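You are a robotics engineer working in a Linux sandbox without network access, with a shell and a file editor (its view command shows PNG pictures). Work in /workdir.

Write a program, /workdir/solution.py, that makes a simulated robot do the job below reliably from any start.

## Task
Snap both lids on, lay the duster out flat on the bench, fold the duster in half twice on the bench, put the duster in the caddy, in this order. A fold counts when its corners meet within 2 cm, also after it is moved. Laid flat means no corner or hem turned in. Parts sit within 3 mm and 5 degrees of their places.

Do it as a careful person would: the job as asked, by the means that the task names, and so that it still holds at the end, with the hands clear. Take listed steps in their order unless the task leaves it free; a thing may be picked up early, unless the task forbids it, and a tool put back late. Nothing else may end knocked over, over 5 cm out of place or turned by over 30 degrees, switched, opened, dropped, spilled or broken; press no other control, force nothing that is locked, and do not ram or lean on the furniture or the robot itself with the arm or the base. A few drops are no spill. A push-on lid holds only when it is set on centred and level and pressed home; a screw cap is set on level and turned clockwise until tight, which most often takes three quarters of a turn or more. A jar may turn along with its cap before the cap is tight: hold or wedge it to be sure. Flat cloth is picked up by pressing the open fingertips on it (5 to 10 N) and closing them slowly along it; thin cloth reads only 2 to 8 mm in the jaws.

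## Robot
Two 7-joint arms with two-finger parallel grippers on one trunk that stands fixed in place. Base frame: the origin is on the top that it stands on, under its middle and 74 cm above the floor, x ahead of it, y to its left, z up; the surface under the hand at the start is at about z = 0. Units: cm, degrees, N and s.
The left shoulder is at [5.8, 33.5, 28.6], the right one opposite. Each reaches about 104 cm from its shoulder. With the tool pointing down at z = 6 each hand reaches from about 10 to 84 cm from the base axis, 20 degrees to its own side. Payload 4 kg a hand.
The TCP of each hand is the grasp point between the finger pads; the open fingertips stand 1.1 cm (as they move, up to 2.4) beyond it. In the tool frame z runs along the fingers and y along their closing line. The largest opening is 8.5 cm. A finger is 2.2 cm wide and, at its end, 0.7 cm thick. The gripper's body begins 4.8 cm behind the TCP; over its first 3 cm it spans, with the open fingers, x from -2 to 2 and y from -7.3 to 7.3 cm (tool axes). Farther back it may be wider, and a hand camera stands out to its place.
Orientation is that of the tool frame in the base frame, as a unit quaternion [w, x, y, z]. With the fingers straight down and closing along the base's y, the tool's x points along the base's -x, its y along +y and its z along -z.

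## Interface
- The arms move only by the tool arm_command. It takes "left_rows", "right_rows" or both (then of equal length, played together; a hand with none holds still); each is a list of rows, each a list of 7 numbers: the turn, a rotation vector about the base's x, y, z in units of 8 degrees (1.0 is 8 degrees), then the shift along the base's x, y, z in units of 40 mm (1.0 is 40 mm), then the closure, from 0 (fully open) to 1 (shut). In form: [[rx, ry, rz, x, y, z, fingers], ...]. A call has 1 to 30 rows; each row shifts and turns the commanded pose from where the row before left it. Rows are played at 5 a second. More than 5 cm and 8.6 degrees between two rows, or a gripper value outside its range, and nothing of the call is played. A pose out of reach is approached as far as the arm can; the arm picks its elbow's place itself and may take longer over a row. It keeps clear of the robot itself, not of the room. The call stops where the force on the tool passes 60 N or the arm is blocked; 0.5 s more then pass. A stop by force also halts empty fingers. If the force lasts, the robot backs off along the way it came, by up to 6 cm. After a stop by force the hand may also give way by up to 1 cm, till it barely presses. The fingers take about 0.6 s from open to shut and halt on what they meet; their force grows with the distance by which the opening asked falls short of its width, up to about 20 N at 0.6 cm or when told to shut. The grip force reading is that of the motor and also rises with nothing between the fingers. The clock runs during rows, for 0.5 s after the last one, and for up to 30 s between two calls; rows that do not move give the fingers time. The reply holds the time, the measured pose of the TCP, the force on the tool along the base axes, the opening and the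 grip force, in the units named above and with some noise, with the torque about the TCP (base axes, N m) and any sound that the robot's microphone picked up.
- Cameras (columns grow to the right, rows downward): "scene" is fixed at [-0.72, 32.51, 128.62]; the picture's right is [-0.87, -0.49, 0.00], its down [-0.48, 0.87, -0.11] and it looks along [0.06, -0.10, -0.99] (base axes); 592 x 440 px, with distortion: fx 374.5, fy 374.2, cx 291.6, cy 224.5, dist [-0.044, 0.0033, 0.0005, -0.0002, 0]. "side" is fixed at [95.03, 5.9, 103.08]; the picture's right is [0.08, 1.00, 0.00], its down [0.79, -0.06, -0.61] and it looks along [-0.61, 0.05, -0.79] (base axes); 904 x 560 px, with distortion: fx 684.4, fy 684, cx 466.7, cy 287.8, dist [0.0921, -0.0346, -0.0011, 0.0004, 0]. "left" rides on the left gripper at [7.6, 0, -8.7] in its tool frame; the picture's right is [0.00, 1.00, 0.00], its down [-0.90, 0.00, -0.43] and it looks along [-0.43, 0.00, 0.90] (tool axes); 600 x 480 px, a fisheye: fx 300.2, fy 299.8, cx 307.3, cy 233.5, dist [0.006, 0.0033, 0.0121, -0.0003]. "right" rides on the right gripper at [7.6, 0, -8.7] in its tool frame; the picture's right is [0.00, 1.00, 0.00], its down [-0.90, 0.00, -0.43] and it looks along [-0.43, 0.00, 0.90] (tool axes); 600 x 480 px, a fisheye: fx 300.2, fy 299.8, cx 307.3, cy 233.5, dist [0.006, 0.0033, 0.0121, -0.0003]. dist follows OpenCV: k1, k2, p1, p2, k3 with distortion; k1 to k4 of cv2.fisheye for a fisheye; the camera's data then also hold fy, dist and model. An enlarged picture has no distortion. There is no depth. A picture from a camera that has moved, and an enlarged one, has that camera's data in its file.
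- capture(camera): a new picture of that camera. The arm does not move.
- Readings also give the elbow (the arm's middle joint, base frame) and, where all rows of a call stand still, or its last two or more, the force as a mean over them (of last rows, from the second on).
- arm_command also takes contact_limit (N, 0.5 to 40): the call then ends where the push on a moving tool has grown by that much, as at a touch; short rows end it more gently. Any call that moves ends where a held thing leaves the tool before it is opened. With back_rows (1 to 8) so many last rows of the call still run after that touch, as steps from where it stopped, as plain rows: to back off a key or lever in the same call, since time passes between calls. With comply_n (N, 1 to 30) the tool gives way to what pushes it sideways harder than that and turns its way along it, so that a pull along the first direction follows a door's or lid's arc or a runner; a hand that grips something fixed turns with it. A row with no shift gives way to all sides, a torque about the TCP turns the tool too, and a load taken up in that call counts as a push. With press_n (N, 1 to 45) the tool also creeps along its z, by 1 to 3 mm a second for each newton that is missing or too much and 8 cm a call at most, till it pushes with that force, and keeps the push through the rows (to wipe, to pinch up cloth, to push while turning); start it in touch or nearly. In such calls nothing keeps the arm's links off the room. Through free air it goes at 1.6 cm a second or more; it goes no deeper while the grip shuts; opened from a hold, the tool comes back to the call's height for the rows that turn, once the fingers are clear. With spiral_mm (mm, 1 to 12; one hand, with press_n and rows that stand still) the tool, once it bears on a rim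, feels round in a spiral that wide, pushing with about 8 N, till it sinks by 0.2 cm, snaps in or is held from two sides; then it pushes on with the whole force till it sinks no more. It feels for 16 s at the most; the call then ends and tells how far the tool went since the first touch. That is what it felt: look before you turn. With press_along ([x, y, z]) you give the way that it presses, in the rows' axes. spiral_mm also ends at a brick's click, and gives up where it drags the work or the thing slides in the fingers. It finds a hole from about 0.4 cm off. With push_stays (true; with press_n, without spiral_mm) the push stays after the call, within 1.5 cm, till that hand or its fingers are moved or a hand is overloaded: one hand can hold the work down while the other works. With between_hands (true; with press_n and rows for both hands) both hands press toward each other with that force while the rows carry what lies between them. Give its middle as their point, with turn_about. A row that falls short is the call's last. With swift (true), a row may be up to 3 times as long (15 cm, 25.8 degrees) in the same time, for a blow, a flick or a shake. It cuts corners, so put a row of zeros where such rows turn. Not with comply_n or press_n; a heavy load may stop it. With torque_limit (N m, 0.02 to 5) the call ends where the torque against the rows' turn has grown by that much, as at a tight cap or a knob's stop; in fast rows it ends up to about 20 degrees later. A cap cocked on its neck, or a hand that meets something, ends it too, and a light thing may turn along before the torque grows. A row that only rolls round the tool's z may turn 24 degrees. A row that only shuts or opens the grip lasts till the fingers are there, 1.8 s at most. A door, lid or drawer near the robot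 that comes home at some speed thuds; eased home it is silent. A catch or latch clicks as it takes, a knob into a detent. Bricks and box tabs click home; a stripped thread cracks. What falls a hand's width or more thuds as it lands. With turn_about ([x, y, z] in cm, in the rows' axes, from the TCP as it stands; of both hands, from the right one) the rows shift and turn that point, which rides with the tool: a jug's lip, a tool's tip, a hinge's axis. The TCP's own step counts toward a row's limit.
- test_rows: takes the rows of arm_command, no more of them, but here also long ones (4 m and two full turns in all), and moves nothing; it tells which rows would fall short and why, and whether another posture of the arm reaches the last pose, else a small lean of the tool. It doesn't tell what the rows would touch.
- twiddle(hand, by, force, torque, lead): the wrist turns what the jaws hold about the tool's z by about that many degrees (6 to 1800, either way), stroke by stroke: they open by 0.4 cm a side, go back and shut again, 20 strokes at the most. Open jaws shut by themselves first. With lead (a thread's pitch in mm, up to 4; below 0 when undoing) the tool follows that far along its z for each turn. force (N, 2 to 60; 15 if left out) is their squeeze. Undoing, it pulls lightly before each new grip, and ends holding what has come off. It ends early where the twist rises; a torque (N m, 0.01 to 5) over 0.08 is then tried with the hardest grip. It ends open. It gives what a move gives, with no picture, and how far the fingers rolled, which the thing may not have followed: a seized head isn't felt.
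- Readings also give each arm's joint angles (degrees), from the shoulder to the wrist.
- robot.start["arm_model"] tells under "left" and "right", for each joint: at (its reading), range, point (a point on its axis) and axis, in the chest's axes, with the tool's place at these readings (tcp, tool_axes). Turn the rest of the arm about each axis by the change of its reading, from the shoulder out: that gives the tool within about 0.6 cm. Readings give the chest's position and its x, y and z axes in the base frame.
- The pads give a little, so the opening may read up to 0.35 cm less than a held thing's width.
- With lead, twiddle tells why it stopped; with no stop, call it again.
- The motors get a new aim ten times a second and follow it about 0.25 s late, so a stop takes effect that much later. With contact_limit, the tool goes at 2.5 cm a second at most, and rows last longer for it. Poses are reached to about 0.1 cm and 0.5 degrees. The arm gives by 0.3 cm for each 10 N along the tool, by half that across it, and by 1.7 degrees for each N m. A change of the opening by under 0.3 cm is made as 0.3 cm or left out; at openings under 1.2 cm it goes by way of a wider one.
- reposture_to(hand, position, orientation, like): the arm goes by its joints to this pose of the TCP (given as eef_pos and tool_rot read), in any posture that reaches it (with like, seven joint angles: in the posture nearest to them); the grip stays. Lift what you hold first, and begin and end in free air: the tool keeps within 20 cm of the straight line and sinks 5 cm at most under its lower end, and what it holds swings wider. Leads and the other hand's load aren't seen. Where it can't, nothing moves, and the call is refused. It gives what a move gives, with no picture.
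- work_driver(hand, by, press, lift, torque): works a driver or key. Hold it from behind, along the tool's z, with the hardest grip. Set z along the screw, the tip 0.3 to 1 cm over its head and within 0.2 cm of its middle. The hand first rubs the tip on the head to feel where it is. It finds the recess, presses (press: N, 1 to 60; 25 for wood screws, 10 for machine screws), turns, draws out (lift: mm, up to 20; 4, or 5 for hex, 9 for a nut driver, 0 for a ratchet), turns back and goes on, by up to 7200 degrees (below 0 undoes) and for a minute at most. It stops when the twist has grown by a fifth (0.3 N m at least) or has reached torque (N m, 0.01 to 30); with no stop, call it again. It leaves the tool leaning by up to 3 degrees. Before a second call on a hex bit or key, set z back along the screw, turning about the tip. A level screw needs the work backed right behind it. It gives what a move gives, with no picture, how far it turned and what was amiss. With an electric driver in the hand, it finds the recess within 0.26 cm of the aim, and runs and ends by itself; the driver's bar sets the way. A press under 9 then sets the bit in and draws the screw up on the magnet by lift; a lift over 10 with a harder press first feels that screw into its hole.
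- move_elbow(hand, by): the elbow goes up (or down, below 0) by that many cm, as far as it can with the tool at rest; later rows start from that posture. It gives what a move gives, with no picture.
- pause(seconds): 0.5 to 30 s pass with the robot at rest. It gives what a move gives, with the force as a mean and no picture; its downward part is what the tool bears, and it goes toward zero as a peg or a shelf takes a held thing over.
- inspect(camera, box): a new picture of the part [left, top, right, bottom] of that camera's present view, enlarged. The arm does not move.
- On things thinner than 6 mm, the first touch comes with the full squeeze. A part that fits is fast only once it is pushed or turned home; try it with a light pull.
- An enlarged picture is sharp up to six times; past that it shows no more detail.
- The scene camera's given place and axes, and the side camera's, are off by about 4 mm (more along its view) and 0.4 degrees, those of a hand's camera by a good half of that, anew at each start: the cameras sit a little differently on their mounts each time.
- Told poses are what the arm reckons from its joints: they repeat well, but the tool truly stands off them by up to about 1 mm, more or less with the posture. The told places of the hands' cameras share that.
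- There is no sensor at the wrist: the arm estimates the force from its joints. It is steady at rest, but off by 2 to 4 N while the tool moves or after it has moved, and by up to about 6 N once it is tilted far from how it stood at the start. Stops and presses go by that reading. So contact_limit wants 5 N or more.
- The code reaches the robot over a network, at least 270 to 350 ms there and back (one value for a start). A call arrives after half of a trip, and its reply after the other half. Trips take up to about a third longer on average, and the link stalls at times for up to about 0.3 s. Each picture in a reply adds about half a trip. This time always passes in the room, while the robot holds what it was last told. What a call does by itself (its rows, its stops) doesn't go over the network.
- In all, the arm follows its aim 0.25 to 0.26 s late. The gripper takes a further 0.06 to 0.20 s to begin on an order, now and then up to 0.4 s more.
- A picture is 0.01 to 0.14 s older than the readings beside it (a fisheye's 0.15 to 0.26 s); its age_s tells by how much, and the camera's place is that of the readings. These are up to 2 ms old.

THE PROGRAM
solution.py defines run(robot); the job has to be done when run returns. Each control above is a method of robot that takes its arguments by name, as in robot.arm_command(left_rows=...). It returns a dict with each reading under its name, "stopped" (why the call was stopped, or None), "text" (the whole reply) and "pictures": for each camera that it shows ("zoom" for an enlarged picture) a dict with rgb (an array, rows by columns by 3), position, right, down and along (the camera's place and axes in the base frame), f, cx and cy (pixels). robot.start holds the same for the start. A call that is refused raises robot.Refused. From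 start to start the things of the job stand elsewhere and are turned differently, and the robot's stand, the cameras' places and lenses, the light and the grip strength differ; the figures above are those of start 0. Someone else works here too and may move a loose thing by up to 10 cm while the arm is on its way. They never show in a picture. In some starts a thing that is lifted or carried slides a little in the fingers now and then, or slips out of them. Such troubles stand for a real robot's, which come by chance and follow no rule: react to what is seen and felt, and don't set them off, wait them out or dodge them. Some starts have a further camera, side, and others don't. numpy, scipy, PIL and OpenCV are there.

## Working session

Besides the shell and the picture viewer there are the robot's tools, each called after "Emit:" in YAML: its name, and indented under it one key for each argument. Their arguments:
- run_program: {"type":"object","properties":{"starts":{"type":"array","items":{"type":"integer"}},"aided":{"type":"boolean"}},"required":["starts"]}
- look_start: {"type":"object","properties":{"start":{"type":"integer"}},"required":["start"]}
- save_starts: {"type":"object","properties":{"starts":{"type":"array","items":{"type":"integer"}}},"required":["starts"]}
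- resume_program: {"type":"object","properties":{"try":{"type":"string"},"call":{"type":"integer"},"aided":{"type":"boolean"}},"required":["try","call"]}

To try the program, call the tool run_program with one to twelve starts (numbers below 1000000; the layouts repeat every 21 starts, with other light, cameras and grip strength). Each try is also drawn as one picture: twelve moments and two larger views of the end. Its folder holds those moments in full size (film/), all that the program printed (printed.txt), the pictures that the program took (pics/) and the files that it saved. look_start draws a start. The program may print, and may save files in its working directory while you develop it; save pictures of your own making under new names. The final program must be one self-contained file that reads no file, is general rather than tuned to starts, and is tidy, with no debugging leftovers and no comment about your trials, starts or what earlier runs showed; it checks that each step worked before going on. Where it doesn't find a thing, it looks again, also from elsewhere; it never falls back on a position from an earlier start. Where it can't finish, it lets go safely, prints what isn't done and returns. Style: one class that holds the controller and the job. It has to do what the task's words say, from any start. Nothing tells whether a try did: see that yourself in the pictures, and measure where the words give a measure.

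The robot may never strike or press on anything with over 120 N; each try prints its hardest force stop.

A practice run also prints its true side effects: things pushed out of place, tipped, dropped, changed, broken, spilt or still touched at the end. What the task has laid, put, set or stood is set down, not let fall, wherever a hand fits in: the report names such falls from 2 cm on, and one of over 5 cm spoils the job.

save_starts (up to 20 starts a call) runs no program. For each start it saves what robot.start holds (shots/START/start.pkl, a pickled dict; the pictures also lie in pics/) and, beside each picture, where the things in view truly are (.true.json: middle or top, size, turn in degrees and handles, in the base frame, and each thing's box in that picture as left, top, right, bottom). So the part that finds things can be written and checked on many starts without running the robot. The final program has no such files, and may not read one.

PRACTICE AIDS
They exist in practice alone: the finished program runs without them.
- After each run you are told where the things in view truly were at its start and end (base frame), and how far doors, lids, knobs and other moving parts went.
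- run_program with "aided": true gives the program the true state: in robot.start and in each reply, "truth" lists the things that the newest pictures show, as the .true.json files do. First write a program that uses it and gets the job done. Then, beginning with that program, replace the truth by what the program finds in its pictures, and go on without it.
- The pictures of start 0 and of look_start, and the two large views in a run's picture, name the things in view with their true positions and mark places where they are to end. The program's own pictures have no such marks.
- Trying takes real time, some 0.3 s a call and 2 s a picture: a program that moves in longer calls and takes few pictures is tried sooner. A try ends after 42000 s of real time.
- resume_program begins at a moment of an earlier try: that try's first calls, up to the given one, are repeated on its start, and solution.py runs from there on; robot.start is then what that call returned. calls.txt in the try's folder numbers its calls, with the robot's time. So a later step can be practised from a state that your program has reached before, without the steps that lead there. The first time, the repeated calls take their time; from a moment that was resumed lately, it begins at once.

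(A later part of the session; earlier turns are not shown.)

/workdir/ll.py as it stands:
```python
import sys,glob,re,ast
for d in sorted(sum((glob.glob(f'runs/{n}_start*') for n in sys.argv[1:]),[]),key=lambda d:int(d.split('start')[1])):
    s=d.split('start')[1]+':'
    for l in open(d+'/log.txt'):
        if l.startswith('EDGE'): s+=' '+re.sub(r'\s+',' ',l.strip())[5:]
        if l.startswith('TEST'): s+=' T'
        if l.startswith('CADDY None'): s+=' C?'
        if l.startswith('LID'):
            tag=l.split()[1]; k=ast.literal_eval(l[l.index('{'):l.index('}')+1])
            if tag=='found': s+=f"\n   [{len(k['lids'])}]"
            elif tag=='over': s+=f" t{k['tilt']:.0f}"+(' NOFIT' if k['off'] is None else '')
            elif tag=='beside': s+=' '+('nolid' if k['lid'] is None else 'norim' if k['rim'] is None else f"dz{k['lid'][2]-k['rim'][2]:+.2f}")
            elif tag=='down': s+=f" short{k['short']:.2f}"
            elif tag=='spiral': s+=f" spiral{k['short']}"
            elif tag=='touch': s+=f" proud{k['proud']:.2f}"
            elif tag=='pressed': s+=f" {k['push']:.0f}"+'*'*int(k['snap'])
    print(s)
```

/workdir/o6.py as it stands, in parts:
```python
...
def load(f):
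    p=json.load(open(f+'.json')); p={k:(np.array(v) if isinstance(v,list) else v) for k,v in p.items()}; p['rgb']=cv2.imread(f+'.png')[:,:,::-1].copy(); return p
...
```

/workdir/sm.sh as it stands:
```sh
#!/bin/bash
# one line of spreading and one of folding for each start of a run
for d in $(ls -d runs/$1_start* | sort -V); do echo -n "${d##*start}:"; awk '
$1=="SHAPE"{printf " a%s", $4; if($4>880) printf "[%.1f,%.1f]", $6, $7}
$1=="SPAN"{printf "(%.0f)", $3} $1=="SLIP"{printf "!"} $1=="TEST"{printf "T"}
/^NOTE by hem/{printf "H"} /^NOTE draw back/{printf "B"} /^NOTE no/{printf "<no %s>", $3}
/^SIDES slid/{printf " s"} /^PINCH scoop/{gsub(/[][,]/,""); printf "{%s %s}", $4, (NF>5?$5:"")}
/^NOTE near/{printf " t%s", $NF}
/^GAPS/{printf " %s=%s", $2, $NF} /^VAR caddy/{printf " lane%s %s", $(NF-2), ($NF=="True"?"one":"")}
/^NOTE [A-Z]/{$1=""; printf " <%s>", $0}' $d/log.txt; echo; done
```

Emit:
run_program:
  starts: [21,22,25,26,27,29,32,34,35,36,38,41]
  aided: true

```text
start 21: the program ran to its end; ended at 1902 s after 640 calls; force stops 2, the hardest at 89 N; side effects: none; picture: runs/069_start21/film.png
truly, at the start (base frame, cm): pot lid middle [20.3, -20.7, 3.0], turned 28.0 degrees; pot lid middle [39.1, -10.8, 3.0], turned 28.0 degrees; duster middle [29.8, 3.9, 2.4], its own corners [[34.2, 11.5, 0.1], [39.7, 2.2, 0.1], [26.8, 6.6, 5.6], [25.2, 14.1, 0.1]], 20% lying open; bench top [16.5, 35.0, 0.0], turned -90.0 degrees; caddy top [36.5, -28.7, 0.6], turned -152.0 degrees; caddy middle [34.8, -25.5, 2.3], turned 28.0 degrees; yellow plug middle [35.8, 75.5, 2.1], turned 90.0 degrees
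truly, at the end (base frame, cm): pot lid middle [26.6, -17.3, 4.7], turned 24.0 degrees; pot lid middle [33.0, -14.0, 4.7], turned 29.0 degrees; duster middle [37.2, 9.2, 1.3], its own corners [[32.3, 0.7, 0.6], [38.6, 2.4, 4.5], [43.1, 3.4, 1.8], [32.4, 0.7, 0.1]], 19% lying open; bench top [16.5, 35.0, 0.0], turned -90.0 degrees; caddy top [36.6, -28.6, 0.6], turned -153.0 degrees; caddy middle [34.9, -25.4, 2.3], turned 27.0 degrees; yellow plug middle [35.8, 75.5, 2.1], turned 90.0 degrees; yellow lead middle [45.3, 79.3, 1.7]; yellow plug middle [35.8, 83.0, 2.1], turned 90.0 degrees
Stopped: the duster does not keep its folds. Not done: put it in the caddy.

start 22: the program ran to its end; ended at 2456 s after 809 calls; force stops 0; side effects: none; picture: runs/069_start22/film.png
truly, at the start (base frame, cm): pot lid middle [28.3, -36.0, 3.0], turned 89.0 degrees; pot lid middle [28.7, -14.8, 3.0], turned 89.0 degrees; duster middle [27.6, 0.0, 2.3], its own corners [[32.9, 3.4, 0.1], [37.6, -3.1, 1.7], [24.3, 1.0, 6.0], [23.2, 9.8, 0.4]], 19% lying open; bench top [16.5, 25.0, 0.0], turned -90.0 degrees; caddy top [43.1, -25.7, 0.6], turned -91.0 degrees; caddy middle [39.5, -25.6, 2.3], turned 89.0 degrees; yellow plug middle [35.8, 65.5, 2.1], turned 90.0 degrees; yellow lead middle [45.3, 69.3, 1.7]
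truly, at the end (base frame, cm): pot lid middle [32.9, -23.4, 4.7], turned 84.0 degrees; pot lid middle [33.3, -16.3, 4.7], turned 134.0 degrees; duster middle [39.2, 12.8, 1.6], its own corners [[38.0, 4.6, 1.0], [36.5, 2.0, 0.2], [34.6, 16.6, 0.1], [38.9, 26.6, 2.4]], 31% lying open; bench top [16.5, 25.0, 0.0], turned -90.0 degrees; caddy top [47.7, -20.7, 0.6], turned -93.0 degrees; caddy middle [44.1, -20.5, 2.3], turned 87.0 degrees; yellow plug middle [35.8, 65.5, 2.1], turned 90.0 degrees; yellow lead middle [45.3, 69.3, 1.7]; yellow plug middle [35.8, 73.0, 2.1], turned 90.0 degrees; red plug middle [35.8, 77.5, 2.1], turned 90.0 degrees; red lead middle [45.3, 81.2, 1.7]
Stopped: the duster is not spread out flat. Not done: lay the duster out flat; fold it in half; fold it in half again; put it in the caddy.

start 25: the program ran to its end; ended at 581 s after 205 calls; force stops 0; side effects: none; picture: runs/069_start25/film.png
truly, at the start (base frame, cm): pot lid middle [38.3, -11.5, 3.0], turned -72.0 degrees; pot lid middle [44.8, -31.7, 3.0], turned -72.0 degrees; duster middle [32.8, 6.6, 1.9], its own corners [[38.2, 8.0, 0.7], [41.5, 0.3, 0.4], [32.2, 10.9, 4.3], [24.5, 13.1, 0.4]], 21% lying open; bench top [16.5, 35.0, 0.0], turned -90.0 degrees; caddy top [27.7, -26.1, 0.6], turned 108.0 degrees; caddy middle [31.1, -25.0, 2.3], turned -72.0 degrees; yellow plug middle [35.8, 75.5, 2.1], turned 90.0 degrees; yellow lead middle [45.3, 79.3, 1.7]; yellow plug middle [35.8, 83.0, 2.1], turned 90.0 degrees
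truly, at the end (base frame, cm): pot lid middle [40.5, -18.2, 4.7], turned -72.0 degrees; pot lid middle [42.7, -25.0, 4.7], turned -72.0 degrees; duster middle [50.7, 3.7, 0.4], its own corners [[58.1, -3.7, 0.5], [58.2, -3.7, -0.5], [58.3, -3.4, -0.2], [58.6, -3.4, 0.1]], 26% lying open; bench top [16.5, 35.0, 0.0], turned -90.0 degrees; caddy top [27.7, -26.1, 0.6], turned 108.0 degrees; caddy middle [31.1, -25.0, 2.3], turned -72.0 degrees; yellow plug middle [35.8, 75.5, 2.1], turned 90.0 degrees; yellow lead middle [45.3, 79.3, 1.7]
Stopped: the caddy is out of reach. Not done: put it in the caddy.

start 26: the program ran to its end; ended at 1777 s after 616 calls; force stops 0; side effects: none; picture: runs/069_start26/film.png
truly, at the start (base frame, cm): pot lid middle [40.8, -6.9, 3.0], turned -92.0 degrees; pot lid middle [40.0, -28.1, 3.0], turned -92.0 degrees; duster middle [26.1, 10.9, 2.1], its own corners [[32.4, 15.0, 0.1], [37.2, 9.7, 1.8], [18.9, 11.1, 2.9], [18.5, 18.5, 0.1]], 20% lying open; bench top [16.5, 35.0, 0.0], turned -90.0 degrees; caddy top [25.8, -17.0, 0.6], turned 88.0 degrees; caddy middle [29.4, -17.1, 2.3], turned -92.0 degrees; yellow plug middle [35.8, 75.5, 2.1], turned 90.0 degrees; yellow lead middle [45.3, 79.3, 1.7]; yellow plug middle [35.8, 83.0, 2.1], turned 90.0 degrees
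truly, at the end (base frame, cm): pot lid middle [40.6, -13.9, 4.7], turned -90.0 degrees; pot lid middle [40.3, -21.1, 4.7], turned -91.0 degrees; duster middle [41.0, 15.4, 0.2], its own corners [[57.0, -0.3, 0.1], [26.3, 1.1, 0.6], [25.6, 30.9, 1.3], [56.0, 31.2, 0.8]], 98% lying open; bench top [16.5, 35.0, 0.0], turned -90.0 degrees; caddy top [25.8, -16.9, 0.6], turned 88.0 degrees; caddy middle [29.4, -17.1, 2.3], turned -92.0 degrees; yellow plug middle [35.8, 75.5, 2.1], turned 90.0 degrees; yellow lead middle [45.3, 79.3, 1.7]; yellow plug middle [35.8, 83.0, 2.1], turned 90.0 degrees
Stopped: the duster does not keep its folds. Not done: fold it in half; fold it in half again; put it in the caddy.

start 27: the program ran to its end; ended at 515 s after 183 calls; force stops 0; side effects: none; picture: runs/069_start27/film.png
truly, at the start (base frame, cm): pot lid middle [27.7, -5.0, 3.0], turned -28.0 degrees; pot lid middle [46.5, -14.9, 3.0], turned -28.0 degrees; duster middle [26.1, 6.4, 2.0], its own corners [[36.5, 10.8, 0.1], [36.4, 1.9, 0.5], [23.7, 10.6, 4.4], [22.5, 14.1, 0.1]], 21% lying open; bench top [16.5, 35.0, 0.0], turned -90.0 degrees; caddy top [30.3, -22.9, 0.6], turned 152.0 degrees; yellow plug middle [35.8, 75.5, 2.1], turned 90.0 degrees; yellow lead middle [45.3, 79.3, 1.7]; caddy middle [32.0, -19.7, 2.3], turned -28.0 degrees; yellow plug middle [35.8, 83.0, 2.1], turned 90.0 degrees; red plug middle [35.8, 87.5, 2.1], turned 90.0 degrees; red lead middle [45.3, 91.2, 1.7]; red plug middle [35.8, 95.0, 2.1], turned 90.0 degrees
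truly, at the end (base frame, cm): pot lid middle [33.9, -8.3, 4.7], turned -28.0 degrees; pot lid middle [40.3, -11.6, 4.7], turned -29.0 degrees; duster middle [29.0, -22.9, 1.0], its own corners [[32.2, -32.7, 1.2], [32.3, -33.1, 0.7], [32.5, -32.7, 0.9], [32.2, -32.7, 1.0]], 27% lying open; bench top [16.5, 35.0, 0.0], turned -90.0 degrees; caddy top [30.4, -22.9, 0.6], turned 152.0 degrees; caddy middle [32.0, -19.7, 2.3], turned -28.0 degrees; yellow plug middle [35.8, 75.5, 2.1], turned 90.0 degrees; yellow lead middle [45.3, 79.3, 1.7]
The job is done.

start 29: the program ran to its end; ended at 549 s after 193 calls; force stops 0; side effects: none; picture: runs/069_start29/film.png
truly, at the start (base frame, cm): pot lid middle [17.8, -27.5, 3.0], turned 48.0 degrees; pot lid middle [32.0, -11.7, 3.0], turned 48.0 degrees; duster middle [30.4, 10.8, 1.8], its own corners [[37.7, 19.2, 0.1], [40.7, 8.9, 0.2], [25.1, 11.3, 0.1], [24.3, 20.0, 0.1]], 26% lying open; bench top [16.5, 35.0, 0.0], turned -90.0 degrees; caddy top [35.8, -29.3, 0.6], turned -132.0 degrees; yellow plug middle [35.8, 75.5, 2.1], turned 90.0 degrees; yellow lead middle [45.3, 79.3, 1.7]; yellow plug middle [35.8, 83.0, 2.1], turned 90.0 degrees; red plug middle [35.8, 87.5, 2.1], turned 90.0 degrees; red lead middle [45.3, 91.2, 1.7]; red plug middle [35.8, 95.0, 2.1], turned 90.0 degrees
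truly, at the end (base frame, cm): pot lid middle [22.5, -22.2, 4.7], turned 46.0 degrees; pot lid middle [27.3, -16.9, 4.7], turned 85.0 degrees; duster middle [36.8, -28.1, 1.0], its own corners [[26.4, -27.5, 0.9], [26.5, -27.9, 1.1], [26.6, -28.1, 1.6], [26.4, -27.4, 0.7]], 27% lying open; bench top [16.5, 35.0, 0.0], turned -90.0 degrees; caddy top [35.8, -29.3, 0.6], turned -132.0 degrees; caddy middle [33.1, -26.9, 2.3], turned 48.0 degrees; yellow plug middle [35.8, 75.5, 2.1], turned 90.0 degrees; yellow lead middle [45.3, 79.3, 1.7]; yellow plug middle [35.8, 83.0, 2.1], turned 90.0 degrees
The job is done.

start 32: the program ran to its end; ended at 520 s after 174 calls; force stops 0; side effects: none; picture: runs/069_start32/film.png
truly, at the start (base frame, cm): pot lid middle [39.8, -36.7, 3.0], turned 171.0 degrees; pot lid middle [18.8, -33.6, 3.0], turned 171.0 degrees; duster middle [24.1, 7.5, 2.1], its own corners [[30.2, 10.9, 0.1], [34.1, 3.1, 0.1], [24.0, 9.8, 5.5], [22.3, 14.6, 0.1]], 20% lying open; bench top [16.5, 35.0, 0.0], turned -90.0 degrees; caddy top [31.4, -20.7, 0.6], turned -9.0 degrees; yellow plug middle [35.8, 75.5, 2.1], turned 90.0 degrees; yellow lead middle [45.3, 79.3, 1.7]; caddy middle [30.9, -24.3, 2.3], turned 171.0 degrees; yellow plug middle [35.8, 83.0, 2.1], turned 90.0 degrees; red plug middle [35.8, 87.5, 2.1], turned 90.0 degrees
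truly, at the end (base frame, cm): pot lid middle [32.9, -35.7, 4.7], turned 142.0 degrees; pot lid middle [25.7, -34.7, 4.7], turned 170.0 degrees; duster middle [31.6, -22.0, 1.0], its own corners [[38.9, -29.3, 1.4], [38.9, -29.0, 1.8], [39.1, -29.3, 0.7], [39.0, -29.9, 0.8]], 27% lying open; bench top [16.5, 35.0, 0.0], turned -90.0 degrees; caddy top [31.4, -20.7, 0.6], turned -8.0 degrees; caddy middle [30.9, -24.3, 2.3], turned 172.0 degrees; yellow plug middle [35.8, 75.5, 2.1], turned 90.0 degrees; yellow lead middle [45.3, 79.3, 1.7]; yellow plug middle [35.8, 83.0, 2.1], turned 90.0 degrees
The job is done.

start 34: the program ran to its end; ended at 534 s after 175 calls; force stops 0; side effects: none; picture: runs/069_start34/film.png
truly, at the start (base frame, cm): pot lid middle [38.2, -43.3, 3.0], turned 165.0 degrees; pot lid middle [17.8, -37.7, 3.0], turned 165.0 degrees; duster middle [23.6, -5.3, 2.1], its own corners [[27.3, 0.0, 0.1], [33.7, -6.8, 0.1], [17.6, -1.9, 1.5], [13.8, -1.8, 0.1]], 19% lying open; bench top [16.5, 25.0, 0.0], turned -90.0 degrees; caddy top [31.8, -26.4, 0.6], turned -15.0 degrees; caddy middle [30.9, -29.9, 2.3], turned 165.0 degrees
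truly, at the end (base frame, cm): pot lid middle [31.5, -41.5, 4.7], turned 126.0 degrees; pot lid middle [24.5, -39.6, 4.7], turned 168.0 degrees; duster middle [31.2, -26.0, 1.0], its own corners [[36.8, -34.5, 1.7], [37.0, -34.4, 1.6], [37.1, -34.8, 0.9], [37.1, -34.6, 0.7]], 26% lying open; bench top [16.5, 25.0, 0.0], turned -90.0 degrees; caddy top [31.9, -26.4, 0.6], turned -15.0 degrees; caddy middle [30.9, -29.9, 2.3], turned 165.0 degrees; yellow plug middle [35.8, 65.5, 2.1], turned 90.0 degrees; yellow lead middle [45.3, 69.3, 1.7]; yellow plug middle [35.8, 73.0, 2.1], turned 90.0 degrees; red plug middle [35.8, 77.5, 2.1], turned 90.0 degrees; red lead middle [45.3, 81.2, 1.7]
The job is done.

start 35: the program ran to its end; ended at 656 s after 230 calls; force stops 0; side effects: none; picture: runs/069_start35/film.png
truly, at the start (base frame, cm): pot lid middle [47.8, -39.7, 3.0], turned -152.0 degrees; pot lid middle [29.0, -49.6, 3.0], turned -152.0 degrees; duster middle [23.5, -3.5, 2.4], its own corners [[29.7, -3.1, 0.1], [31.5, -10.8, 0.9], [20.5, 0.4, 5.5], [27.0, 5.7, 0.1]], 19% lying open; bench top [16.5, 25.0, 0.0], turned -90.0 degrees; caddy top [31.6, -31.7, 0.6], turned 28.0 degrees; caddy middle [33.3, -34.9, 2.3], turned -152.0 degrees
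truly, at the end (base frame, cm): pot lid middle [41.6, -43.0, 4.7], turned -152.0 degrees; pot lid middle [35.3, -46.3, 4.7], turned 179.0 degrees; duster middle [33.1, -31.8, 1.0], its own corners [[23.6, -27.1, 0.7], [23.9, -27.3, 1.2], [23.8, -27.0, 1.1], [23.8, -27.0, 0.9]], 26% lying open; bench top [16.5, 25.0, 0.0], turned -90.0 degrees; caddy top [31.6, -31.7, 0.6], turned 28.0 degrees; caddy middle [33.3, -34.9, 2.3], turned -152.0 degrees; yellow plug middle [35.8, 65.5, 2.1], turned 90.0 degrees; yellow lead middle [45.3, 69.3, 1.7]; yellow plug middle [35.8, 73.0, 2.1], turned 90.0 degrees; red plug middle [35.8, 77.5, 2.1], turned 90.0 degrees; red lead middle [45.3, 81.2, 1.7]
The job is done.

start 36: the program ran to its end; ended at 2898 s after 990 calls; force stops 0; side effects: none; picture: runs/069_start36/film.png
truly, at the start (base frame, cm): pot lid middle [18.9, -43.4, 3.0], turned 78.0 degrees; pot lid middle [23.2, -22.6, 3.0], turned 78.0 degrees; duster middle [23.3, -2.2, 1.8], its own corners [[29.4, 1.8, 0.1], [35.1, -3.5, 1.4], [16.6, -3.6, 0.1], [20.7, 4.6, 0.7]], 26% lying open; bench top [16.5, 25.0, 0.0], turned -90.0 degrees; caddy top [35.3, -35.9, 0.6], turned -102.0 degrees; yellow plug middle [35.8, 65.5, 2.1], turned 90.0 degrees; yellow lead middle [45.3, 69.3, 1.7]; yellow plug middle [35.8, 73.0, 2.1], turned 90.0 degrees; caddy middle [31.8, -35.2, 2.3], turned 78.0 degrees; red plug middle [35.8, 77.5, 2.1], turned 90.0 degrees; red lead middle [45.3, 81.2, 1.7]
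truly, at the end (base frame, cm): pot lid middle [20.2, -36.5, 4.7], turned 82.0 degrees; pot lid middle [21.6, -29.5, 4.7], turned 30.0 degrees; duster middle [39.1, 7.6, 1.0], its own corners [[38.1, 0.2, 3.1], [38.6, 0.3, 3.3], [41.6, -0.1, 2.3], [37.2, 0.8, 3.2]], 14% lying open; bench top [16.5, 25.0, 0.0], turned -90.0 degrees; caddy top [35.2, -36.0, 0.6], turned -102.0 degrees; caddy middle [31.7, -35.2, 2.3], turned 78.0 degrees; yellow plug middle [35.8, 65.5, 2.1], turned 90.0 degrees; yellow lead middle [45.3, 69.3, 1.7]; yellow plug middle [35.8, 73.0, 2.1], turned 90.0 degrees; red plug middle [35.8, 77.5, 2.1], turned 90.0 degrees; red lead middle [45.3, 81.2, 1.7]
Stopped: the duster does not keep its folds. Not done: put it in the caddy.

start 38: the program ran to its end; ended at 600 s after 209 calls; force stops 0; side effects: none; picture: runs/069_start38/film.png
truly, at the start (base frame, cm): pot lid middle [21.8, -9.7, 3.0], turned 4.0 degrees; pot lid middle [42.9, -8.3, 3.0], turned 4.0 degrees; duster middle [29.3, 10.9, 2.1], its own corners [[32.3, 15.9, 0.1], [38.3, 9.9, 0.1], [26.6, 12.4, 5.8], [24.0, 19.0, 0.1]], 19% lying open; bench top [16.5, 35.0, 0.0], turned -90.0 degrees; caddy top [33.3, -23.6, 0.6], turned -176.0 degrees; caddy middle [33.1, -20.0, 2.3], turned 4.0 degrees; yellow plug middle [35.8, 75.5, 2.1], turned 90.0 degrees; yellow lead middle [45.3, 79.3, 1.7]; yellow plug middle [35.8, 83.0, 2.1], turned 90.0 degrees; red plug middle [35.8, 87.5, 2.1], turned 90.0 degrees; red lead middle [45.3, 91.2, 1.7]
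truly, at the end (base frame, cm): pot lid middle [28.8, -9.2, 4.7], turned 4.0 degrees; pot lid middle [36.0, -8.8, 4.7], turned 2.0 degrees; duster middle [33.7, -24.7, 1.0], its own corners [[42.1, -31.1, 1.5], [42.3, -30.9, 1.4], [42.2, -31.2, 1.0], [42.1, -31.1, 0.7]], 26% lying open; bench top [16.5, 35.0, 0.0], turned -90.0 degrees; caddy top [33.4, -23.6, 0.6], turned -176.0 degrees; caddy middle [33.1, -20.0, 2.3], turned 4.0 degrees; yellow plug middle [35.8, 75.5, 2.1], turned 90.0 degrees; yellow lead middle [45.3, 79.3, 1.7]; yellow plug middle [35.8, 83.0, 2.1], turned 90.0 degrees
The job is done.

start 41: the program ran to its end; ended at 731 s after 255 calls; force stops 0; side effects: none; picture: runs/069_start41/film.png
truly, at the start (base frame, cm): pot lid middle [20.1, -14.0, 3.0], turned 22.0 degrees; pot lid middle [39.8, -6.2, 3.0], turned 22.0 degrees; duster middle [31.4, 10.5, 2.2], its own corners [[35.5, 17.6, 0.1], [40.8, 8.0, 0.1], [28.2, 12.7, 5.0], [23.1, 18.7, 0.1]], 20% lying open; bench top [16.5, 35.0, 0.0], turned -90.0 degrees; caddy top [35.3, -23.6, 0.6], turned -158.0 degrees; yellow plug middle [35.8, 75.5, 2.1], turned 90.0 degrees; yellow lead middle [45.3, 79.3, 1.7]; caddy middle [34.0, -20.3, 2.3], turned 22.0 degrees; yellow plug middle [35.8, 83.0, 2.1], turned 90.0 degrees; red plug middle [35.8, 87.5, 2.1], turned 90.0 degrees
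truly, at the end (base frame, cm): pot lid middle [26.6, -11.4, 4.7], turned 24.0 degrees; pot lid middle [33.3, -8.7, 4.7], turned 25.0 degrees; duster middle [34.8, -24.3, 1.0], its own corners [[43.3, -30.3, 1.3], [43.0, -29.8, 2.2], [43.3, -30.6, 0.8], [43.3, -30.9, 0.9]], 26% lying open; bench top [16.5, 35.0, 0.0], turned -90.0 degrees; caddy top [35.4, -23.6, 0.6], turned -158.0 degrees; caddy middle [34.0, -20.3, 2.3], turned 22.0 degrees; yellow plug middle [35.8, 75.5, 2.1], turned 90.0 degrees; yellow lead middle [45.3, 79.3, 1.7]; yellow plug middle [35.8, 83.0, 2.1], turned 90.0 degrees
The job is done.
```

```bash
cd /workdir; sed -i 's|/^NOTE near/{|/^CHECK/{$1=""; printf " <<%s>>", $0} /^CADDY/{if(seen)printf " C"} $1=="SHAPE"{seen=1} /^NOTE near/{|' sm.sh; ./sm.sh 069; python3 ll.py 069 | cut -c1-150 | grep -v "^   \[2\]$"
```

```text
21: a174 a303(16) a320B a333(18) a421(31) a548(29) a580 a294(16) a341(24) a923[1.4,3.8](29) a891[0.8,3.3]H{0.21 0.21} a991[0.9,0.7] s{0.21 0.21} t1.8 t1.0 fold1=1.3 << 1 0.62>> s{0.29 0.29} t2.0 t2.0 fold2=1.4 << 2 0.35>> sT{0.44 0.44}! << stow None>> a241 a193(30) a299(28) a475(29) a432(30) a413 a360(28) a459(22)! a215 a360(18) a636B a705(29) a878H{0.21 0.21} a985[0.8,0.8] s{0.23 0.21} t1.5 t1.2 fold1=0.7 << 1 0.54>> s{0.29 0.31} t2.0 t2.3 fold2=1.1 << 2 0.32>> sT{0.47 0.44}! << stow None>> a164 a426(17) a654(29) a852H{0.21 0.21} a994[1.0,0.7] s{0.21 0.16} t1.5 t1.2 fold1=1.4 << 1 0.79>> s{0.29 0.29} t2.0 t2.0 fold2=1.7 << 2 0.52>> sT{0.39 0.44}! << stow None>>
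22: a188 a398 a420(24) a747(28) a878H{0.19 0.19} a1006[0.8,0.8] s{0.15 0.28} t1.0 t1.8 fold1=1.5 << 1 0.78>> s{0.31 0.25} t2.0 t2.0 fold2=1.4 << 2 0.67>> s{0.4 0.43} hang=0.8 < Caddy gone at hang> << stow None>> a163 a440(30) a795H{0.19 0.0} < Caddy gone> C C a804B a816(30) a796H{0.19 0.0} a930[7.6,5.6]B a940[7.3,5.3](27) a888[0.6,4.2]H{0.19 0.87} a1013[0.8,1.1]H{0.19 0.25} a1015[0.6,1.0] s{0.15 0.87}{0.15 0.84}{0.15 0.87} t1.0 t1.8 fold1=1.4 << 1 0.82>> s{0.25 0.25} t2.0 t2.0 fold2=0.8 << 2 0.58>> s{0.4 0.43} hang=1.0 laid=1.0 stow=1.3 << stow (np.float64(1.85), np.True_, array([15.9, 13.7, 16.2, 13.8]))>> a232B < Caddy gone> C a222 a198 a213(15) a381(16) a376(23) a411 a282 a359(32) a398B a402(17) a485(15) a626(26) a900[1.4,7.4](29) a891[1.4,2.9]! a445 a415(14) a415(18) a589(15) a578(18) a877B a890[5.1,3.7](30) a873(27) a803H{0.28 0.19} a914[1.6,2.6](28) a746(25) a837(29) a758(29) a852H{0.19 0.19} a1002[1.4,1.0](31)!
25: a206 a347 a434(14) a541(27) a743(26) a831H{0.76 0.2} a997[0.8,0.6] s{0.16 0.16} t1.1 t1.5 fold1=0.7 << 1 0.84>> s{0.36 0.28} t2.1 t2.2 fold2=0.6 << 2 0.49>> sTTTTTTTT
26: a180 a320(18) a649(27) a727(30) a1020[1.9,1.4]H{0.19 0.19} a1029[0.6,1.1]B a1030[0.5,1.2]H{0.24 0.19} a1034[0.9,1.1]B a1035[0.8,1.2](31) a1016[1.5,1.4]H{0.19 0.16} a1025[1.1,1.0]B a1032[1.2,1.2]H{0.19 0.27} a1025[0.9,1.0] s{0.19 0.16} t1.0 t1.0 fold1=1.4 << 1 1.31>> a517(30) a510H{0.84 0.27} a514H{0.27 0.27} a552(30) a538(30) a490(30) a482(30) a398 a456(28) a881[1.5,4.3]H{0.16 0.16} a1022[1.4,1.1]B a1022[1.5,1.1](30) a919[1.0,3.4]H{0.16 0.19} a1030[1.0,1.5]B a1030[0.8,1.4]H{0.19 0.16} a1024[0.6,1.0]B a1026[0.7,1.1] s{0.19 0.16}! << 1 None>> a264 a438(14) a346T(33) a325(22) a699(29) a875(30) a999[0.9,0.9] s{0.0 0.16}{0.0 0.16}{0.0 0.16}{0.0 0.16} << 1 None>>
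27: a204 a243(19) a458B a668(30) a850H{0.19 0.19} a987[0.6,0.5] s{0.15 0.19} t1.0 t1.4 fold1=0.6 << 1 0.52>> s{0.27 0.27} t2.8 t2.8 fold2=0.7 << 2 0.33>> s{0.42 0.42} hang=0.5 laid=0.5 stow=0.6 << stow (np.float64(0.59), np.True_, array([15. , 15.3, 15.6, 16.1]))>> C
29: a250 a289(23) a730(27) a861H{0.2 0.2} a1002[1.0,0.8]H{0.2 0.2} a1001[0.5,0.7] s{0.2 0.2} t1.0 t1.0 fold1=0.5 << 1 0.99>> s{0.29 0.29} t2.0 t2.0 fold2=0.8 << 2 0.42>> s{0.43 0.43} hang=0.7 laid=0.6 stow=1.2 << stow (np.float64(0.47), np.True_, array([15.2, 16.1, 15.5, 15.6]))>> C
32: a182 a237(18) a596(29) a874H{0.2 0.2} a976[0.7,0.5] s{0.2 0.2} t1.8 t1.2 fold1=0.9 << 1 0.36>> s{0.28 0.32} t2.5 t2.0 fold2=1.5 << 2 0.34>> s{0.43 0.43} hang=1.1 laid=1.1 stow=1.3 << stow (np.float64(0.36), np.True_, array([15.5, 15.8, 15.2, 15.8]))>> C
34: a192 a366(14) a630(27) a853H{0.2 0.2} a970[0.8,0.6] s{0.2 0.2} t1.0 t1.5 fold1=0.3 << 1 0.42>> s{0.28 0.32} t2.5 t2.1 fold2=1.3 << 2 0.21>> s{0.44 0.44} hang=0.5 laid=0.4 stow=1.0 << stow (np.float64(0.54), np.True_, array([15.6, 15.7, 15.4, 16.1]))>> C
35: a177 a354(17) a553(28) a779(29)! a340 a500(17) a764(30) a876H{0.2 0.2} a981[0.7,0.4] s{0.2 0.2} t1.1 t1.7 fold1=0.8 << 1 0.57>> s{0.28 0.28} t2.5 t2.5 fold2=0.6 << 2 0.16>> s{0.43 0.43} hang=0.3 laid=0.3 stow=0.6 << stow (np.float64(0.63), np.True_, array([15. , 16. , 15.3, 15.3]))>> C
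36: a242 a376T a403 a403(14) a439(19) a556 a404(13) a340(24) a845(29) a861(29) a841H{0.2 0.2} a984[1.4,0.9](30) a856(29) a785(30) a871H{0.87 0.2} a988[0.7,0.5] s{0.17 0.25} t1.0 t1.7 fold1=1.2 << 1 0.63>> s{0.28 0.28} t2.5 t2.4 fold2=0.9 << 2 0.5>> s{0.39 0.39} hang=0.5 < Caddy gone at hang> << stow None>> a170 a308(15) a327(21) a372B a380(15) a262 a320 a348(24) a739(21) a916[2.4,1.6](25) a823(30) a858(30) a800(29) a733(29) a687(30) a630(29) a805H{0.2 0.2} a987[1.7,1.2](29) a871(28) a858H{0.2 0.25} a985[1.1,0.7](29) a863(27) a729(26) a811(28) a828(28) a826H{0.2 0.2} a983[0.8,0.6] s{0.2 0.2} t1.0 t1.0 fold1=0.7 << 1 0.78>> s{0.28 0.28} t2.7 t2.8 fold2=2.0 << 2 0.51>> s{0.45 0.53} hang=1.9 < Caddy gone at hang> << stow None>> a136 a265(28) a543(26) a701(23) a746(25) a777(29) a871(28) a871H{0.2 0.2} a986[1.3,0.9](29) a867(29) a860H{0.2 0.2} a985[0.7,0.5] s{0.17 0.17} t1.0 t1.0 fold1=0.7 << 1 0.49>> s{0.28 0.25} t2.8 t2.8 fold2=1.2 << 2 0.48>> s{0.45 0.45} hang=0.6 < Caddy gone at hang> << stow None>>
38: a181 a306(17) a336(15) a358(38) a518(29) a848H{0.2 0.16} a998[0.6,0.5]B a1000[0.6,0.7] s{0.16 0.16} t1.0 t1.0 fold1=0.4 << 1 0.89>> s{0.24 0.24} t2.0 t2.0 fold2=0.9 << 2 0.55>> s{0.36 0.4} hang=0.8 laid=0.7 stow=0.8 << stow (np.float64(0.4), np.True_, array([16. , 15.8, 15.6, 15.4]))>> C
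41: a171 a312 a381(26) a307(25) a569 a304 a366(14) a634(24) a820(29) a928[1.0,1.6]H{0.16 0.2} a979[0.6,0.5] s{0.2 0.2} t2.0 t1.2 fold1=0.7 << 1 0.79>> s{0.32 0.24} t2.7 t2.4 fold2=1.9 << 2 0.32>> s{0.4 0.44} hang=1.4 laid=1.5 stow=1.7 << stow (np.float64(0.47), np.True_, array([15.9, 15.6, 16.1, 15.5]))>> C
21: seen [ 56.22 -46.48] felt 56.45 [ 1.3 -0.9 -0.9] wall 0.2
   [2] t-12 dz+0.06 short0.33 spiral[0.04, 0.03, -0.05] proud0.03
   [2] t0 dz+0.06 short0.14 proud0.13 25 45*
   [2] T T T
22: seen [ 56.68 -56.82] felt 56.5 [ 2.8 -0.2 -0.6] wall -0.1
   [2] t8 dz+0.14 short0.09 proud0.14 25*
   [2] t0 dz+0.05 short0.08 proud0.15 25*
   [2] C?
25: seen [ 56.22 -47.23] felt 56.55 [-1.4 1.2 -1. ] wall -0.5
   [2] t0 dz-0.03 short0.07 proud0.16 25*
   [2] t0 dz-0.01 short0.07 proud0.16 25*
   [2] T T T T T T T T
26: seen [ 57.12 -46.93] felt 56.45 [ 1.9 -0.7 1.6] wall -0.2
   [2] t0 dz+0.00 short0.07 proud0.15 25*
   [2] t0 dz+0.01 short0.05 proud0.13 25*
   [2] T
27: seen [ 56.38 -46.48] felt 56.53 [-0.2 -2.3 0.5] wall 0.2
   [2] t0 dz-0.03 short0.07 proud0.13 25*
   [2] t0 dz+0.04 short0.12 proud0.14 25*
29: seen [ 56.52 -46.62] felt 56.5 [ 2.1 -0.9 -0.7] wall -1.5
   [2] t-24 dz-0.06 short0.06 proud0.15 25*
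   [2] t0 dz+0.00 short0.05 proud0.15 25 45*
32: seen [ 56.08 -46.32] felt 56.4 [1.3 1.3 0.3] wall 0.4
   [2] t0 dz-0.02 short0.06 proud0.16 25*
   [2] t-24 dz-0.06 short0.04 proud0.14 25*
34: seen [ 56.38 -55.92] felt 56.52 [-0.8 -0.2 2.3] wall 0.8
   [2] t0 dz-0.02 short0.02 proud0.14 25*
   [2] t-24 dz+0.05 short0.07 proud0.15 25*
35: seen [ 56.38 -56.23] felt 56.53 [0.2 0.5 1.2] wall 0.5
   [2] t0 dz-0.02 short0.05 proud0.14 25*
   [2] t-12 dz-0.09 short0.06 proud0.16 25*
36: seen [ 56.52 -56.68] felt 56.51 [ 1.3 0.6 -0.7] wall 0.0
   [2] t20 dz-0.12 short-0.03 proud0.15 25*
   [2] t16 dz+0.05 short0.09 proud0.13 25*
   [2] T
38: seen [ 56.82 -46.03] felt 56.49 [ 2.5 -0.3 -1.4] wall 0.7
   [2] t0 dz+0.02 short0.05 proud0.16 25*
   [2] t0 dz-0.03 short0.08 proud0.17 25*
41: seen [ 56.38 -46.62] felt 56.5 [ 4. 0.6 -0.9] wall 0.1
   [2] t-4 dz+0.12 short0.12 proud0.15 25*
   [2] t0 dz+0.05 short0.09 proud0.13 25*
```

```bash
cd /workdir; grep -h TEST runs/069_start{21,25,26,36}/log.txt | cut -c1-330; echo; grep -n -B6 -A3 "^SLIP" runs/069_start21/log.txt | cut -c1-420 | sed -n 1,11p; grep -n "stopped" runs/069_start21/log.txt | grep -v contact_limit | cut -c1-500
```

```text
TEST left hand would fall short: row 11 (row 11: the arm would meet the other arm; short by 2.0 cm and 5.0 degrees; another posture of the arm reaches the last pose)
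TEST left hand would fall short: row 11 (row 11: the arm would meet the other arm; short by 2.1 cm and 5.0 degrees; another posture of the arm reaches the last pose)
TEST left hand would fall short: row 11 (row 11: the arm would meet the other arm; short by 2.0 cm and 5.0 degrees; another posture of the arm reaches the last pose)
TEST left hand would fall short: row 11, 12 (row 11: the arm would meet the other arm; short by 1.1 cm and 0.0 degrees; another posture of the arm reaches the last pose)
TEST left hand would fall short: row 12, 13 (row 12: the arm would meet the other arm; short by 4.1 cm and 0.0 degrees; another posture of the arm reaches the last pose)
TEST left hand would fall short: row 11, 12, 13 (row 11: the arm would meet the other arm; short by 5.4 cm and 3.0 degrees; another posture of the arm reaches the last pose)
TEST left hand would fall short: row 11, 12 (row 11: the arm would meet the other arm; short by 1.9 cm and 1.0 degrees; another posture of the arm reaches the last pose)
TEST right hand would fall short: row 16, 17, 18 (row 16: joint 4 at its end (1 is at the shoulder); short by 7.8 cm and 44.0 degrees; another posture of the arm reaches the last pose)
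TEST right hand would fall short: row 16, 17, 18 (row 16: joint 4 at its end (1 is at the shoulder); short by 7.5 cm and 40.0 degrees; another posture of the arm reaches the last pose)
TEST right hand would fall short: row 16, 17, 18 (row 16: joint 4 at its end (1 is at the shoulder); short by 7.6 cm and 40.0 degrees; another posture of the arm reaches the last pose)
TEST right hand would fall short: row 16, 17 (row 16: joint 4 at its end (1 is at the shoulder); short by 6.3 cm and 35.0 degrees; another posture of the arm reaches the last pose)
TEST left hand would fall short: row 5 (row 5: the arm would meet the other arm; short by 9.0 cm and 0.0 degrees; another posture of the arm reaches the last pose)
TEST left hand would fall short: row 11, 12 (row 11: the arm would meet the other arm; short by 1.3 cm and 0.0 degrees; another posture of the arm reaches the last pose)

347-  . t=720.9 (1595s) L [56.8, 11.6, 6.6] y-270 l32 F[2, 0, 1] w8.53 g0.0 R [56.8, -0.7, 6.7] y-270 l32 F[-2, 0, 1] w8.53 g0.2 
348-  . t=729.7 (1614s) L [56.9, 12.0, 3.4] y-270 l32 F[1, 1, 1] w0.44 g18.9 R [57.0, -1.0, 3.6] y-270 l32 F[-3, 0, 4] w0.44 g24.5 
349-  . t=731.2 (1620s) L [56.9, 12.0, 3.4] y-270 l32 F[1, 1, 1] w0.44 g18.5 R [57.0, -1.0, 3.6] y-270 l32 F[-3, -1, 4] w0.44 g24.1 
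350-DUSTER shut own [[56.6, -2.3, 2.5], [56.4, -2.5, 2.6], [56.7, -2.2, 3.0], [56.7, -2.2, 2.8]] open 0.23 top 3.1 sides 0.3 0.6 0.2 0.3 diag 0.5 0.5
351-PINCH scoop 0 [0.44, 0.44] [16, -16]
352-  . t=742.2 (1667s) L [26.9, -25.3, 24.2] y-244 l11 F[34, 22, -13] w0.44 g18.8 OFF3.4 R [29.0, -37.4, 25.2] y-244 l17 F[-34, -18, 13] w0.44 g23.7 OFF0.9 
353:SLIP ['left', 'right'] [False, False, False, False, False, False, False]
354-  . t=745.0 (1679s) L [27.5, -25.4, 23.3] y-235 l4 F[-1, 1, 0] w0.39 g18.2 R [29.6, -37.7, 24.8] y-248 l6 F[-1, 2, 0] w0.44 g23.9 stops so far: 1, the hardest at 74 N | stopped in row 1 (right hand): the force on the tool passed its limit at 74 N (the readings are from after the stop) (hand on the other arm); the commanded pose is now the measured one
355-  . t=747.7 (1685s) L [27.7, -25.4, 23.3] y-233 l4 F[0, 0, 0] w8.48 g0.0 R [29.7, -37.7, 24.8] y-251 l10 F[-1, 1, 0] w8.48 g0.1 stops so far: 1, the hardest at 74 N
356-CHECK stow None
--
23:  . t=57.5 (40s) R [26.7, -17.2, 6.6] y-142 l12 F[0, 1, 2] w4.47 g23.0 {'press_n': 11, 'spiral_mm': 5, 'press_along': [0, 0, -1]} the right tool went since the first touch: [-0.1, -0.05, -0.32] | heard: snap | stopped in row 5 (right hand): it sank and bears again, or is held from two sides; the commanded pose is now the measured one
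354:  . t=745.0 (1679s) L [27.5, -25.4, 23.3] y-235 l4 F[-1, 1, 0] w0.39 g18.2 R [29.6, -37.7, 24.8] y-248 l6 F[-1, 2, 0] w0.44 g23.9 stops so far: 1, the hardest at 74 N | stopped in row 1 (right hand): the force on the tool passed its limit at 74 N (the readings are from after the stop) (hand on the other arm); the commanded pose is now the measured one
731:  . t=1507.0 (3550s) L [35.0, -13.2, 24.7] y-243 l15 F[1, -1, 1] w0.47 g5.6 R [37.5, -25.2, 24.4] y-243 l22 F[0, 4, -2] w0.44 g15.1 the right upper arm leant on something, up to 50 N | hardest press of base, trunk or arm so far: 42 N | stops so far: 2, the hardest at 74 N | stopped in row 24 (right hand): the arm was blocked (upper arm on something outside); the commanded pose is now the measured one
912:  . t=1895.6 (4364s) L [36.1, 17.3, 9.2] y-239 l2 F[0, -5, 1] w0.44 g19.3 R [38.4, 5.0, 10.8] y-249 l8 F[-1, 7, 0] w0.44 g23.5 hardest press of base, trunk or arm so far: 42 N | stops so far: 3, the hardest at 89 N | stopped in row 17 (left hand): the force on the tool passed its limit at 89 N (the readings are from after the stop) (hand on the other arm); the commanded pose is now the measured one
```

```bash
cd /workdir; sed -n '340,346p;722,733p;903,913p' runs/069_start21/log.txt | cut -c1-330; grep -n "PLAN" runs/069_start*/log.txt | grep -E "span 1[0-2]\.[0-9]" | sed 's/runs.069_//'; cat runs/069_start21/printed.txt; python3 - <<'E'
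import pickle,json
s=pickle.load(open('shots/0/start.pkl','rb')); print(s['arm_model']['right'])
E
```

```text
left_gripper_width: 8.53
left_grip_f
  . t=709.0 (1582s) L [44.4, 5.2, 35.0] y-180 l0 F[0, 0, 0] w8.53 g0.1 R [38.0, -21.0, 26.1] y-270 l0 F[0, 0, -2] w8.53 g0.1 
DUSTER slid own [[57.6, -2.4, -1.1], [57.4, -2.6, 1.0], [58.4, -2.4, 0.6], [58.3, -2.2, 0.4]] open 0.24 top 1.7 sides 2.1 1.1 0.3 1.7 diag 1.9 1.2
SIDES slid [[42.5, -2.1], [58.1, -2.4], [58.0, 13.4], [42.7, 13.7]]
TEST left hand would fall short: row 11 (row 11: the arm would meet the other arm; short by 2.0 cm and 5.0 degrees; another posture of the arm reaches the last pose)
PLAN cost 37 line 90 turn 28 swing 28 span 12.0 way 28
DUSTER slid own [[58.3, -2.3, -0.7], [58.1, -1.7, -0.5], [58.7, -2.2, 0.4], [58.3, -2.1, 0.6]] open 0.26 top 1.5 sides 0.7 1.2 0.5 1.3 diag 1.2 1.2
SIDES slid [[42.5, 13.7], [42.7, -2.1], [58.1, -2.2], [58.1, 13.8]]
TEST left hand would fall short: row 11 (row 11: the arm would meet the other arm; short by 2.1 cm and 5.0 degrees; another posture of the arm reaches the last pose)
PLAN cost 35 line 90 turn 28 swing 28 span 12.1 way 28
  . t=1490.9 (3471s) L [56.8, 12.0, 6.6] y-270 l31 F[1, 0, 1] w8.53 g0.2 R [56.6, -0.4, 6.7] y-270 l32 F[-1, 2, 1] w8.53 g0.1 stops so far: 1, the hardest at 74 N
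  . t=1498.4 (3497s) L [56.9, 12.2, 3.4] y-270 l31 F[1, 1, 1] w0.47 g5.5 R [56.8, -0.9, 3.5] y-270 l32 F[-2, 0, 3] w0.44 g14.8 stops so far: 1, the hardest at 74 N
  . t=1499.8 (3505s) L [56.9, 12.2, 3.5] y-270 l31 F[1, 1, 1] w0.47 g6.1 R [56.8, -0.9, 3.5] y-270 l32 F[-2, 0, 2] w0.44 g15.3 stops so far: 1, the hardest at 74 N
DUSTER shut own [[56.7, -2.0, 2.9], [56.6, -1.6, 3.0], [56.7, -2.1, 3.3], [56.6, -1.9, 3.3]] open 0.24 top 3.5 sides 0.4 0.6 0.2 0.4 diag 0.4 0.4
PINCH scoop 0 [0.47, 0.44] [14, -16]
  . t=1507.0 (3550s) L [35.0, -13.2, 24.7] y-243 l15 F[1, -1, 1] w0.47 g5.6 R [37.5, -25.2, 24.4] y-243 l22 F[0, 4, -2] w0.44 g15.1 the right upper arm leant on something, up to 50 N | hardest press of base, trunk or arm so far: 42 N | stops so far: 2, the hardest at 74 N | stopped in row 24 (right hand): the arm was blocked (up
SLIP ['left', 'right'] [False, False, False, False, False, False, False]
  . t=1510.9 (3569s) L [37.1, 19.1, 4.0] y-253 l21 F[1, 0, 5] w0.47 g6.5 R [39.2, 7.0, 4.2] y-253 l20 F[-1, 3, 2] w0.44 g14.9 the right upper arm leant on something, up to 9 N | hardest press of base, trunk or arm so far: 42 N | stops so far: 2, the hardest at 74 N
TEST left hand would fall short: row 11 (row 11: the arm would meet the other arm; short by 2.0 cm and 5.0 degrees; another posture of the arm reaches the last pose)
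PLAN cost 35 line 90 turn 28 swing 28 span 12.2 way 28
  . t=1872.5 (4267s) L [56.6, 11.8, 6.7] y-270 l31 F[1, 0, 0] w8.53 g0.1 R [56.6, -0.7, 6.7] y-270 l32 F[-2, 1, 2] w8.53 g0.0 hardest press of base, trunk or arm so far: 42 N | stops so far: 2, the hardest at 74 N
  . t=1880.2 (4282s) L [56.8, 12.0, 3.5] y-270 l31 F[0, 1, 0] w0.39 g18.6 R [56.8, -1.1, 3.5] y-270 l32 F[-2, 0, 4] w0.44 g24.3 hardest press of base, trunk or arm so far: 42 N | stops so far: 2, the hardest at 74 N
  . t=1881.7 (4290s) L [56.8, 12.0, 3.5] y-270 l31 F[0, 1, 0] w0.39 g18.6 R [56.8, -1.1, 3.5] y-270 l32 F[-2, 0, 4] w0.44 g24.1 hardest press of base, trunk or arm so far: 42 N | stops so far: 2, the hardest at 74 N
DUSTER shut own [[56.8, -2.4, 3.5], [56.5, -2.2, 2.7], [56.6, -2.0, 2.8], [56.4, -2.3, 3.1]] open 0.24 top 3.5 sides 0.9 0.2 0.5 0.6 diag 0.8 0.4
PINCH scoop 0 [0.39, 0.44] [14, -16]
  . t=1891.3 (4340s) L [27.6, -24.2, 24.0] y-243 l15 F[25, 5, -12] w0.47 g20.5 OFF6.2 R [29.6, -36.7, 25.0] y-243 l22 F[-25, 0, 12] w0.44 g23.4 OFF1.5 left hand out of reach, approached as far as the arm can: row 29 (row 29: the arm would meet the other arm; short by 2.0 cm and 5.0 degrees) | hardest press of base, trunk or arm 
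SLIP ['left', 'right'] [False, False, False, False, False, False, False]
  . t=1895.6 (4364s) L [36.1, 17.3, 9.2] y-239 l2 F[0, -5, 1] w0.44 g19.3 R [38.4, 5.0, 10.8] y-249 l8 F[-1, 7, 0] w0.44 g23.5 hardest press of base, trunk or arm so far: 42 N | stops so far: 3, the hardest at 89 N | stopped in row 17 (left hand): the force on the tool passed its limit at 89 N (the readings are from after the st
  . t=1899.3 (4373s) L [36.2, 17.2, 9.3] y-240 l5 F[0, 1, 0] w8.53 g0.0 R [38.4, 5.0, 10.8] y-245 l9 F[-1, 3, 1] w8.53 g0.0 hardest press of base, trunk or arm so far: 42 N | stops so far: 3, the hardest at 89 N
start21/log.txt:346:PLAN cost 37 line 90 turn 28 swing 28 span 12.0 way 28
start21/log.txt:389:PLAN cost 22 line 95 turn -5 swing -5 span 12.3 way 0
start21/log.txt:725:PLAN cost 35 line 90 turn 28 swing 28 span 12.1 way 28
start21/log.txt:904:PLAN cost 35 line 90 turn 28 swing 28 span 12.2 way 28
start22/log.txt:251:PLAN cost 19 line 90 turn -1 swing -1 span 12.3 way -1
start22/log.txt:543:PLAN cost 19 line 90 turn -2 swing -2 span 12.3 way 178
start22/log.txt:700:PLAN cost 18 line 131 turn -41 swing -41 span 12.8 way 0
start22/log.txt:836:PLAN cost 21 line 101 turn -11 swing -11 span 12.2 way 0
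start26/log.txt:714:PLAN cost 21 line 103 turn -13 swing -13 span 12.2 way 0
start27/log.txt:239:PLAN cost 16 line 90 turn -28 swing -28 span 12.1 way -28
start29/log.txt:249:PLAN cost 46 line 90 turn -42 swing -42 span 12.3 way 138
start32/log.txt:229:PLAN cost 14 line 90 turn -8 swing -8 span 12.1 way -8
start34/log.txt:235:PLAN cost 14 line 90 turn -15 swing -15 span 12.0 way -15
start35/log.txt:281:PLAN cost 52 line 90 turn -63 swing -63 span 12.0 way 117
start36/log.txt:167:PLAN cost 21 line 86 turn 4 swing 4 span 11.8 way 0
start36/log.txt:433:PLAN cost 32 line 90 turn -12 swing -12 span 12.0 way -12
start36/log.txt:505:PLAN cost 18 line 122 turn -32 swing -32 span 12.9 way 0
start36/log.txt:1024:PLAN cost 31 line 90 turn -12 swing -12 span 12.3 way -12
start36/log.txt:1354:PLAN cost 32 line 90 turn -12 swing -12 span 11.9 way -12
start38/log.txt:273:PLAN cost 13 line 90 turn 4 swing 4 span 11.8 way 4
start41/log.txt:162:PLAN cost 21 line 115 turn -25 swing -25 span 12.7 way 0
start41/log.txt:324:PLAN cost 21 line 90 turn 6 swing 6 span 12.1 way 6
Stopped: the duster does not keep its folds. Not done: put it in the caddy.
{'at': [44.86, 23.73, -3.01, 86.42, 1.29, 69.94, 132.01], 'range': [[-175.0, 175.0], [-126.0, 126.0], [-175.0, 175.0], [2.0, 145.0], [-175.0, 175.0], [-117.0, 117.0], [-175.0, 175.0]], 'point': [[6.0, -33.0, -12.83], [6.38, -33.38, 0.0], [12.83, -27.86, 19.26], [18.36, -21.46, 38.54], [30.97, -6.47, 31.38], [37.61, 0.94, 27.74], [37.58, 0.94, 10.99]], 'axis': [[0.0, 0.0, 1.0], [-0.7053, 0.7089, 0.0], [-0.2853, -0.2839, -0.9154], [-0.7384, 0.674, 0.0211], [-0.6276, -0.6984, 0.3439], [-0.7438, 0.6684, 0.0001], [0.0007, 0.0007, 1.0]], 'slides': [False, False, False, False, False, False, False], 'tcp': [37.57, 0.93, -3.21], 'tool_axes': [[-1.0, -0.0012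, 0.0007], [-0.0012, 1.0, -0.0007], [-0.0007, -0.0007, -1.0]]}
```

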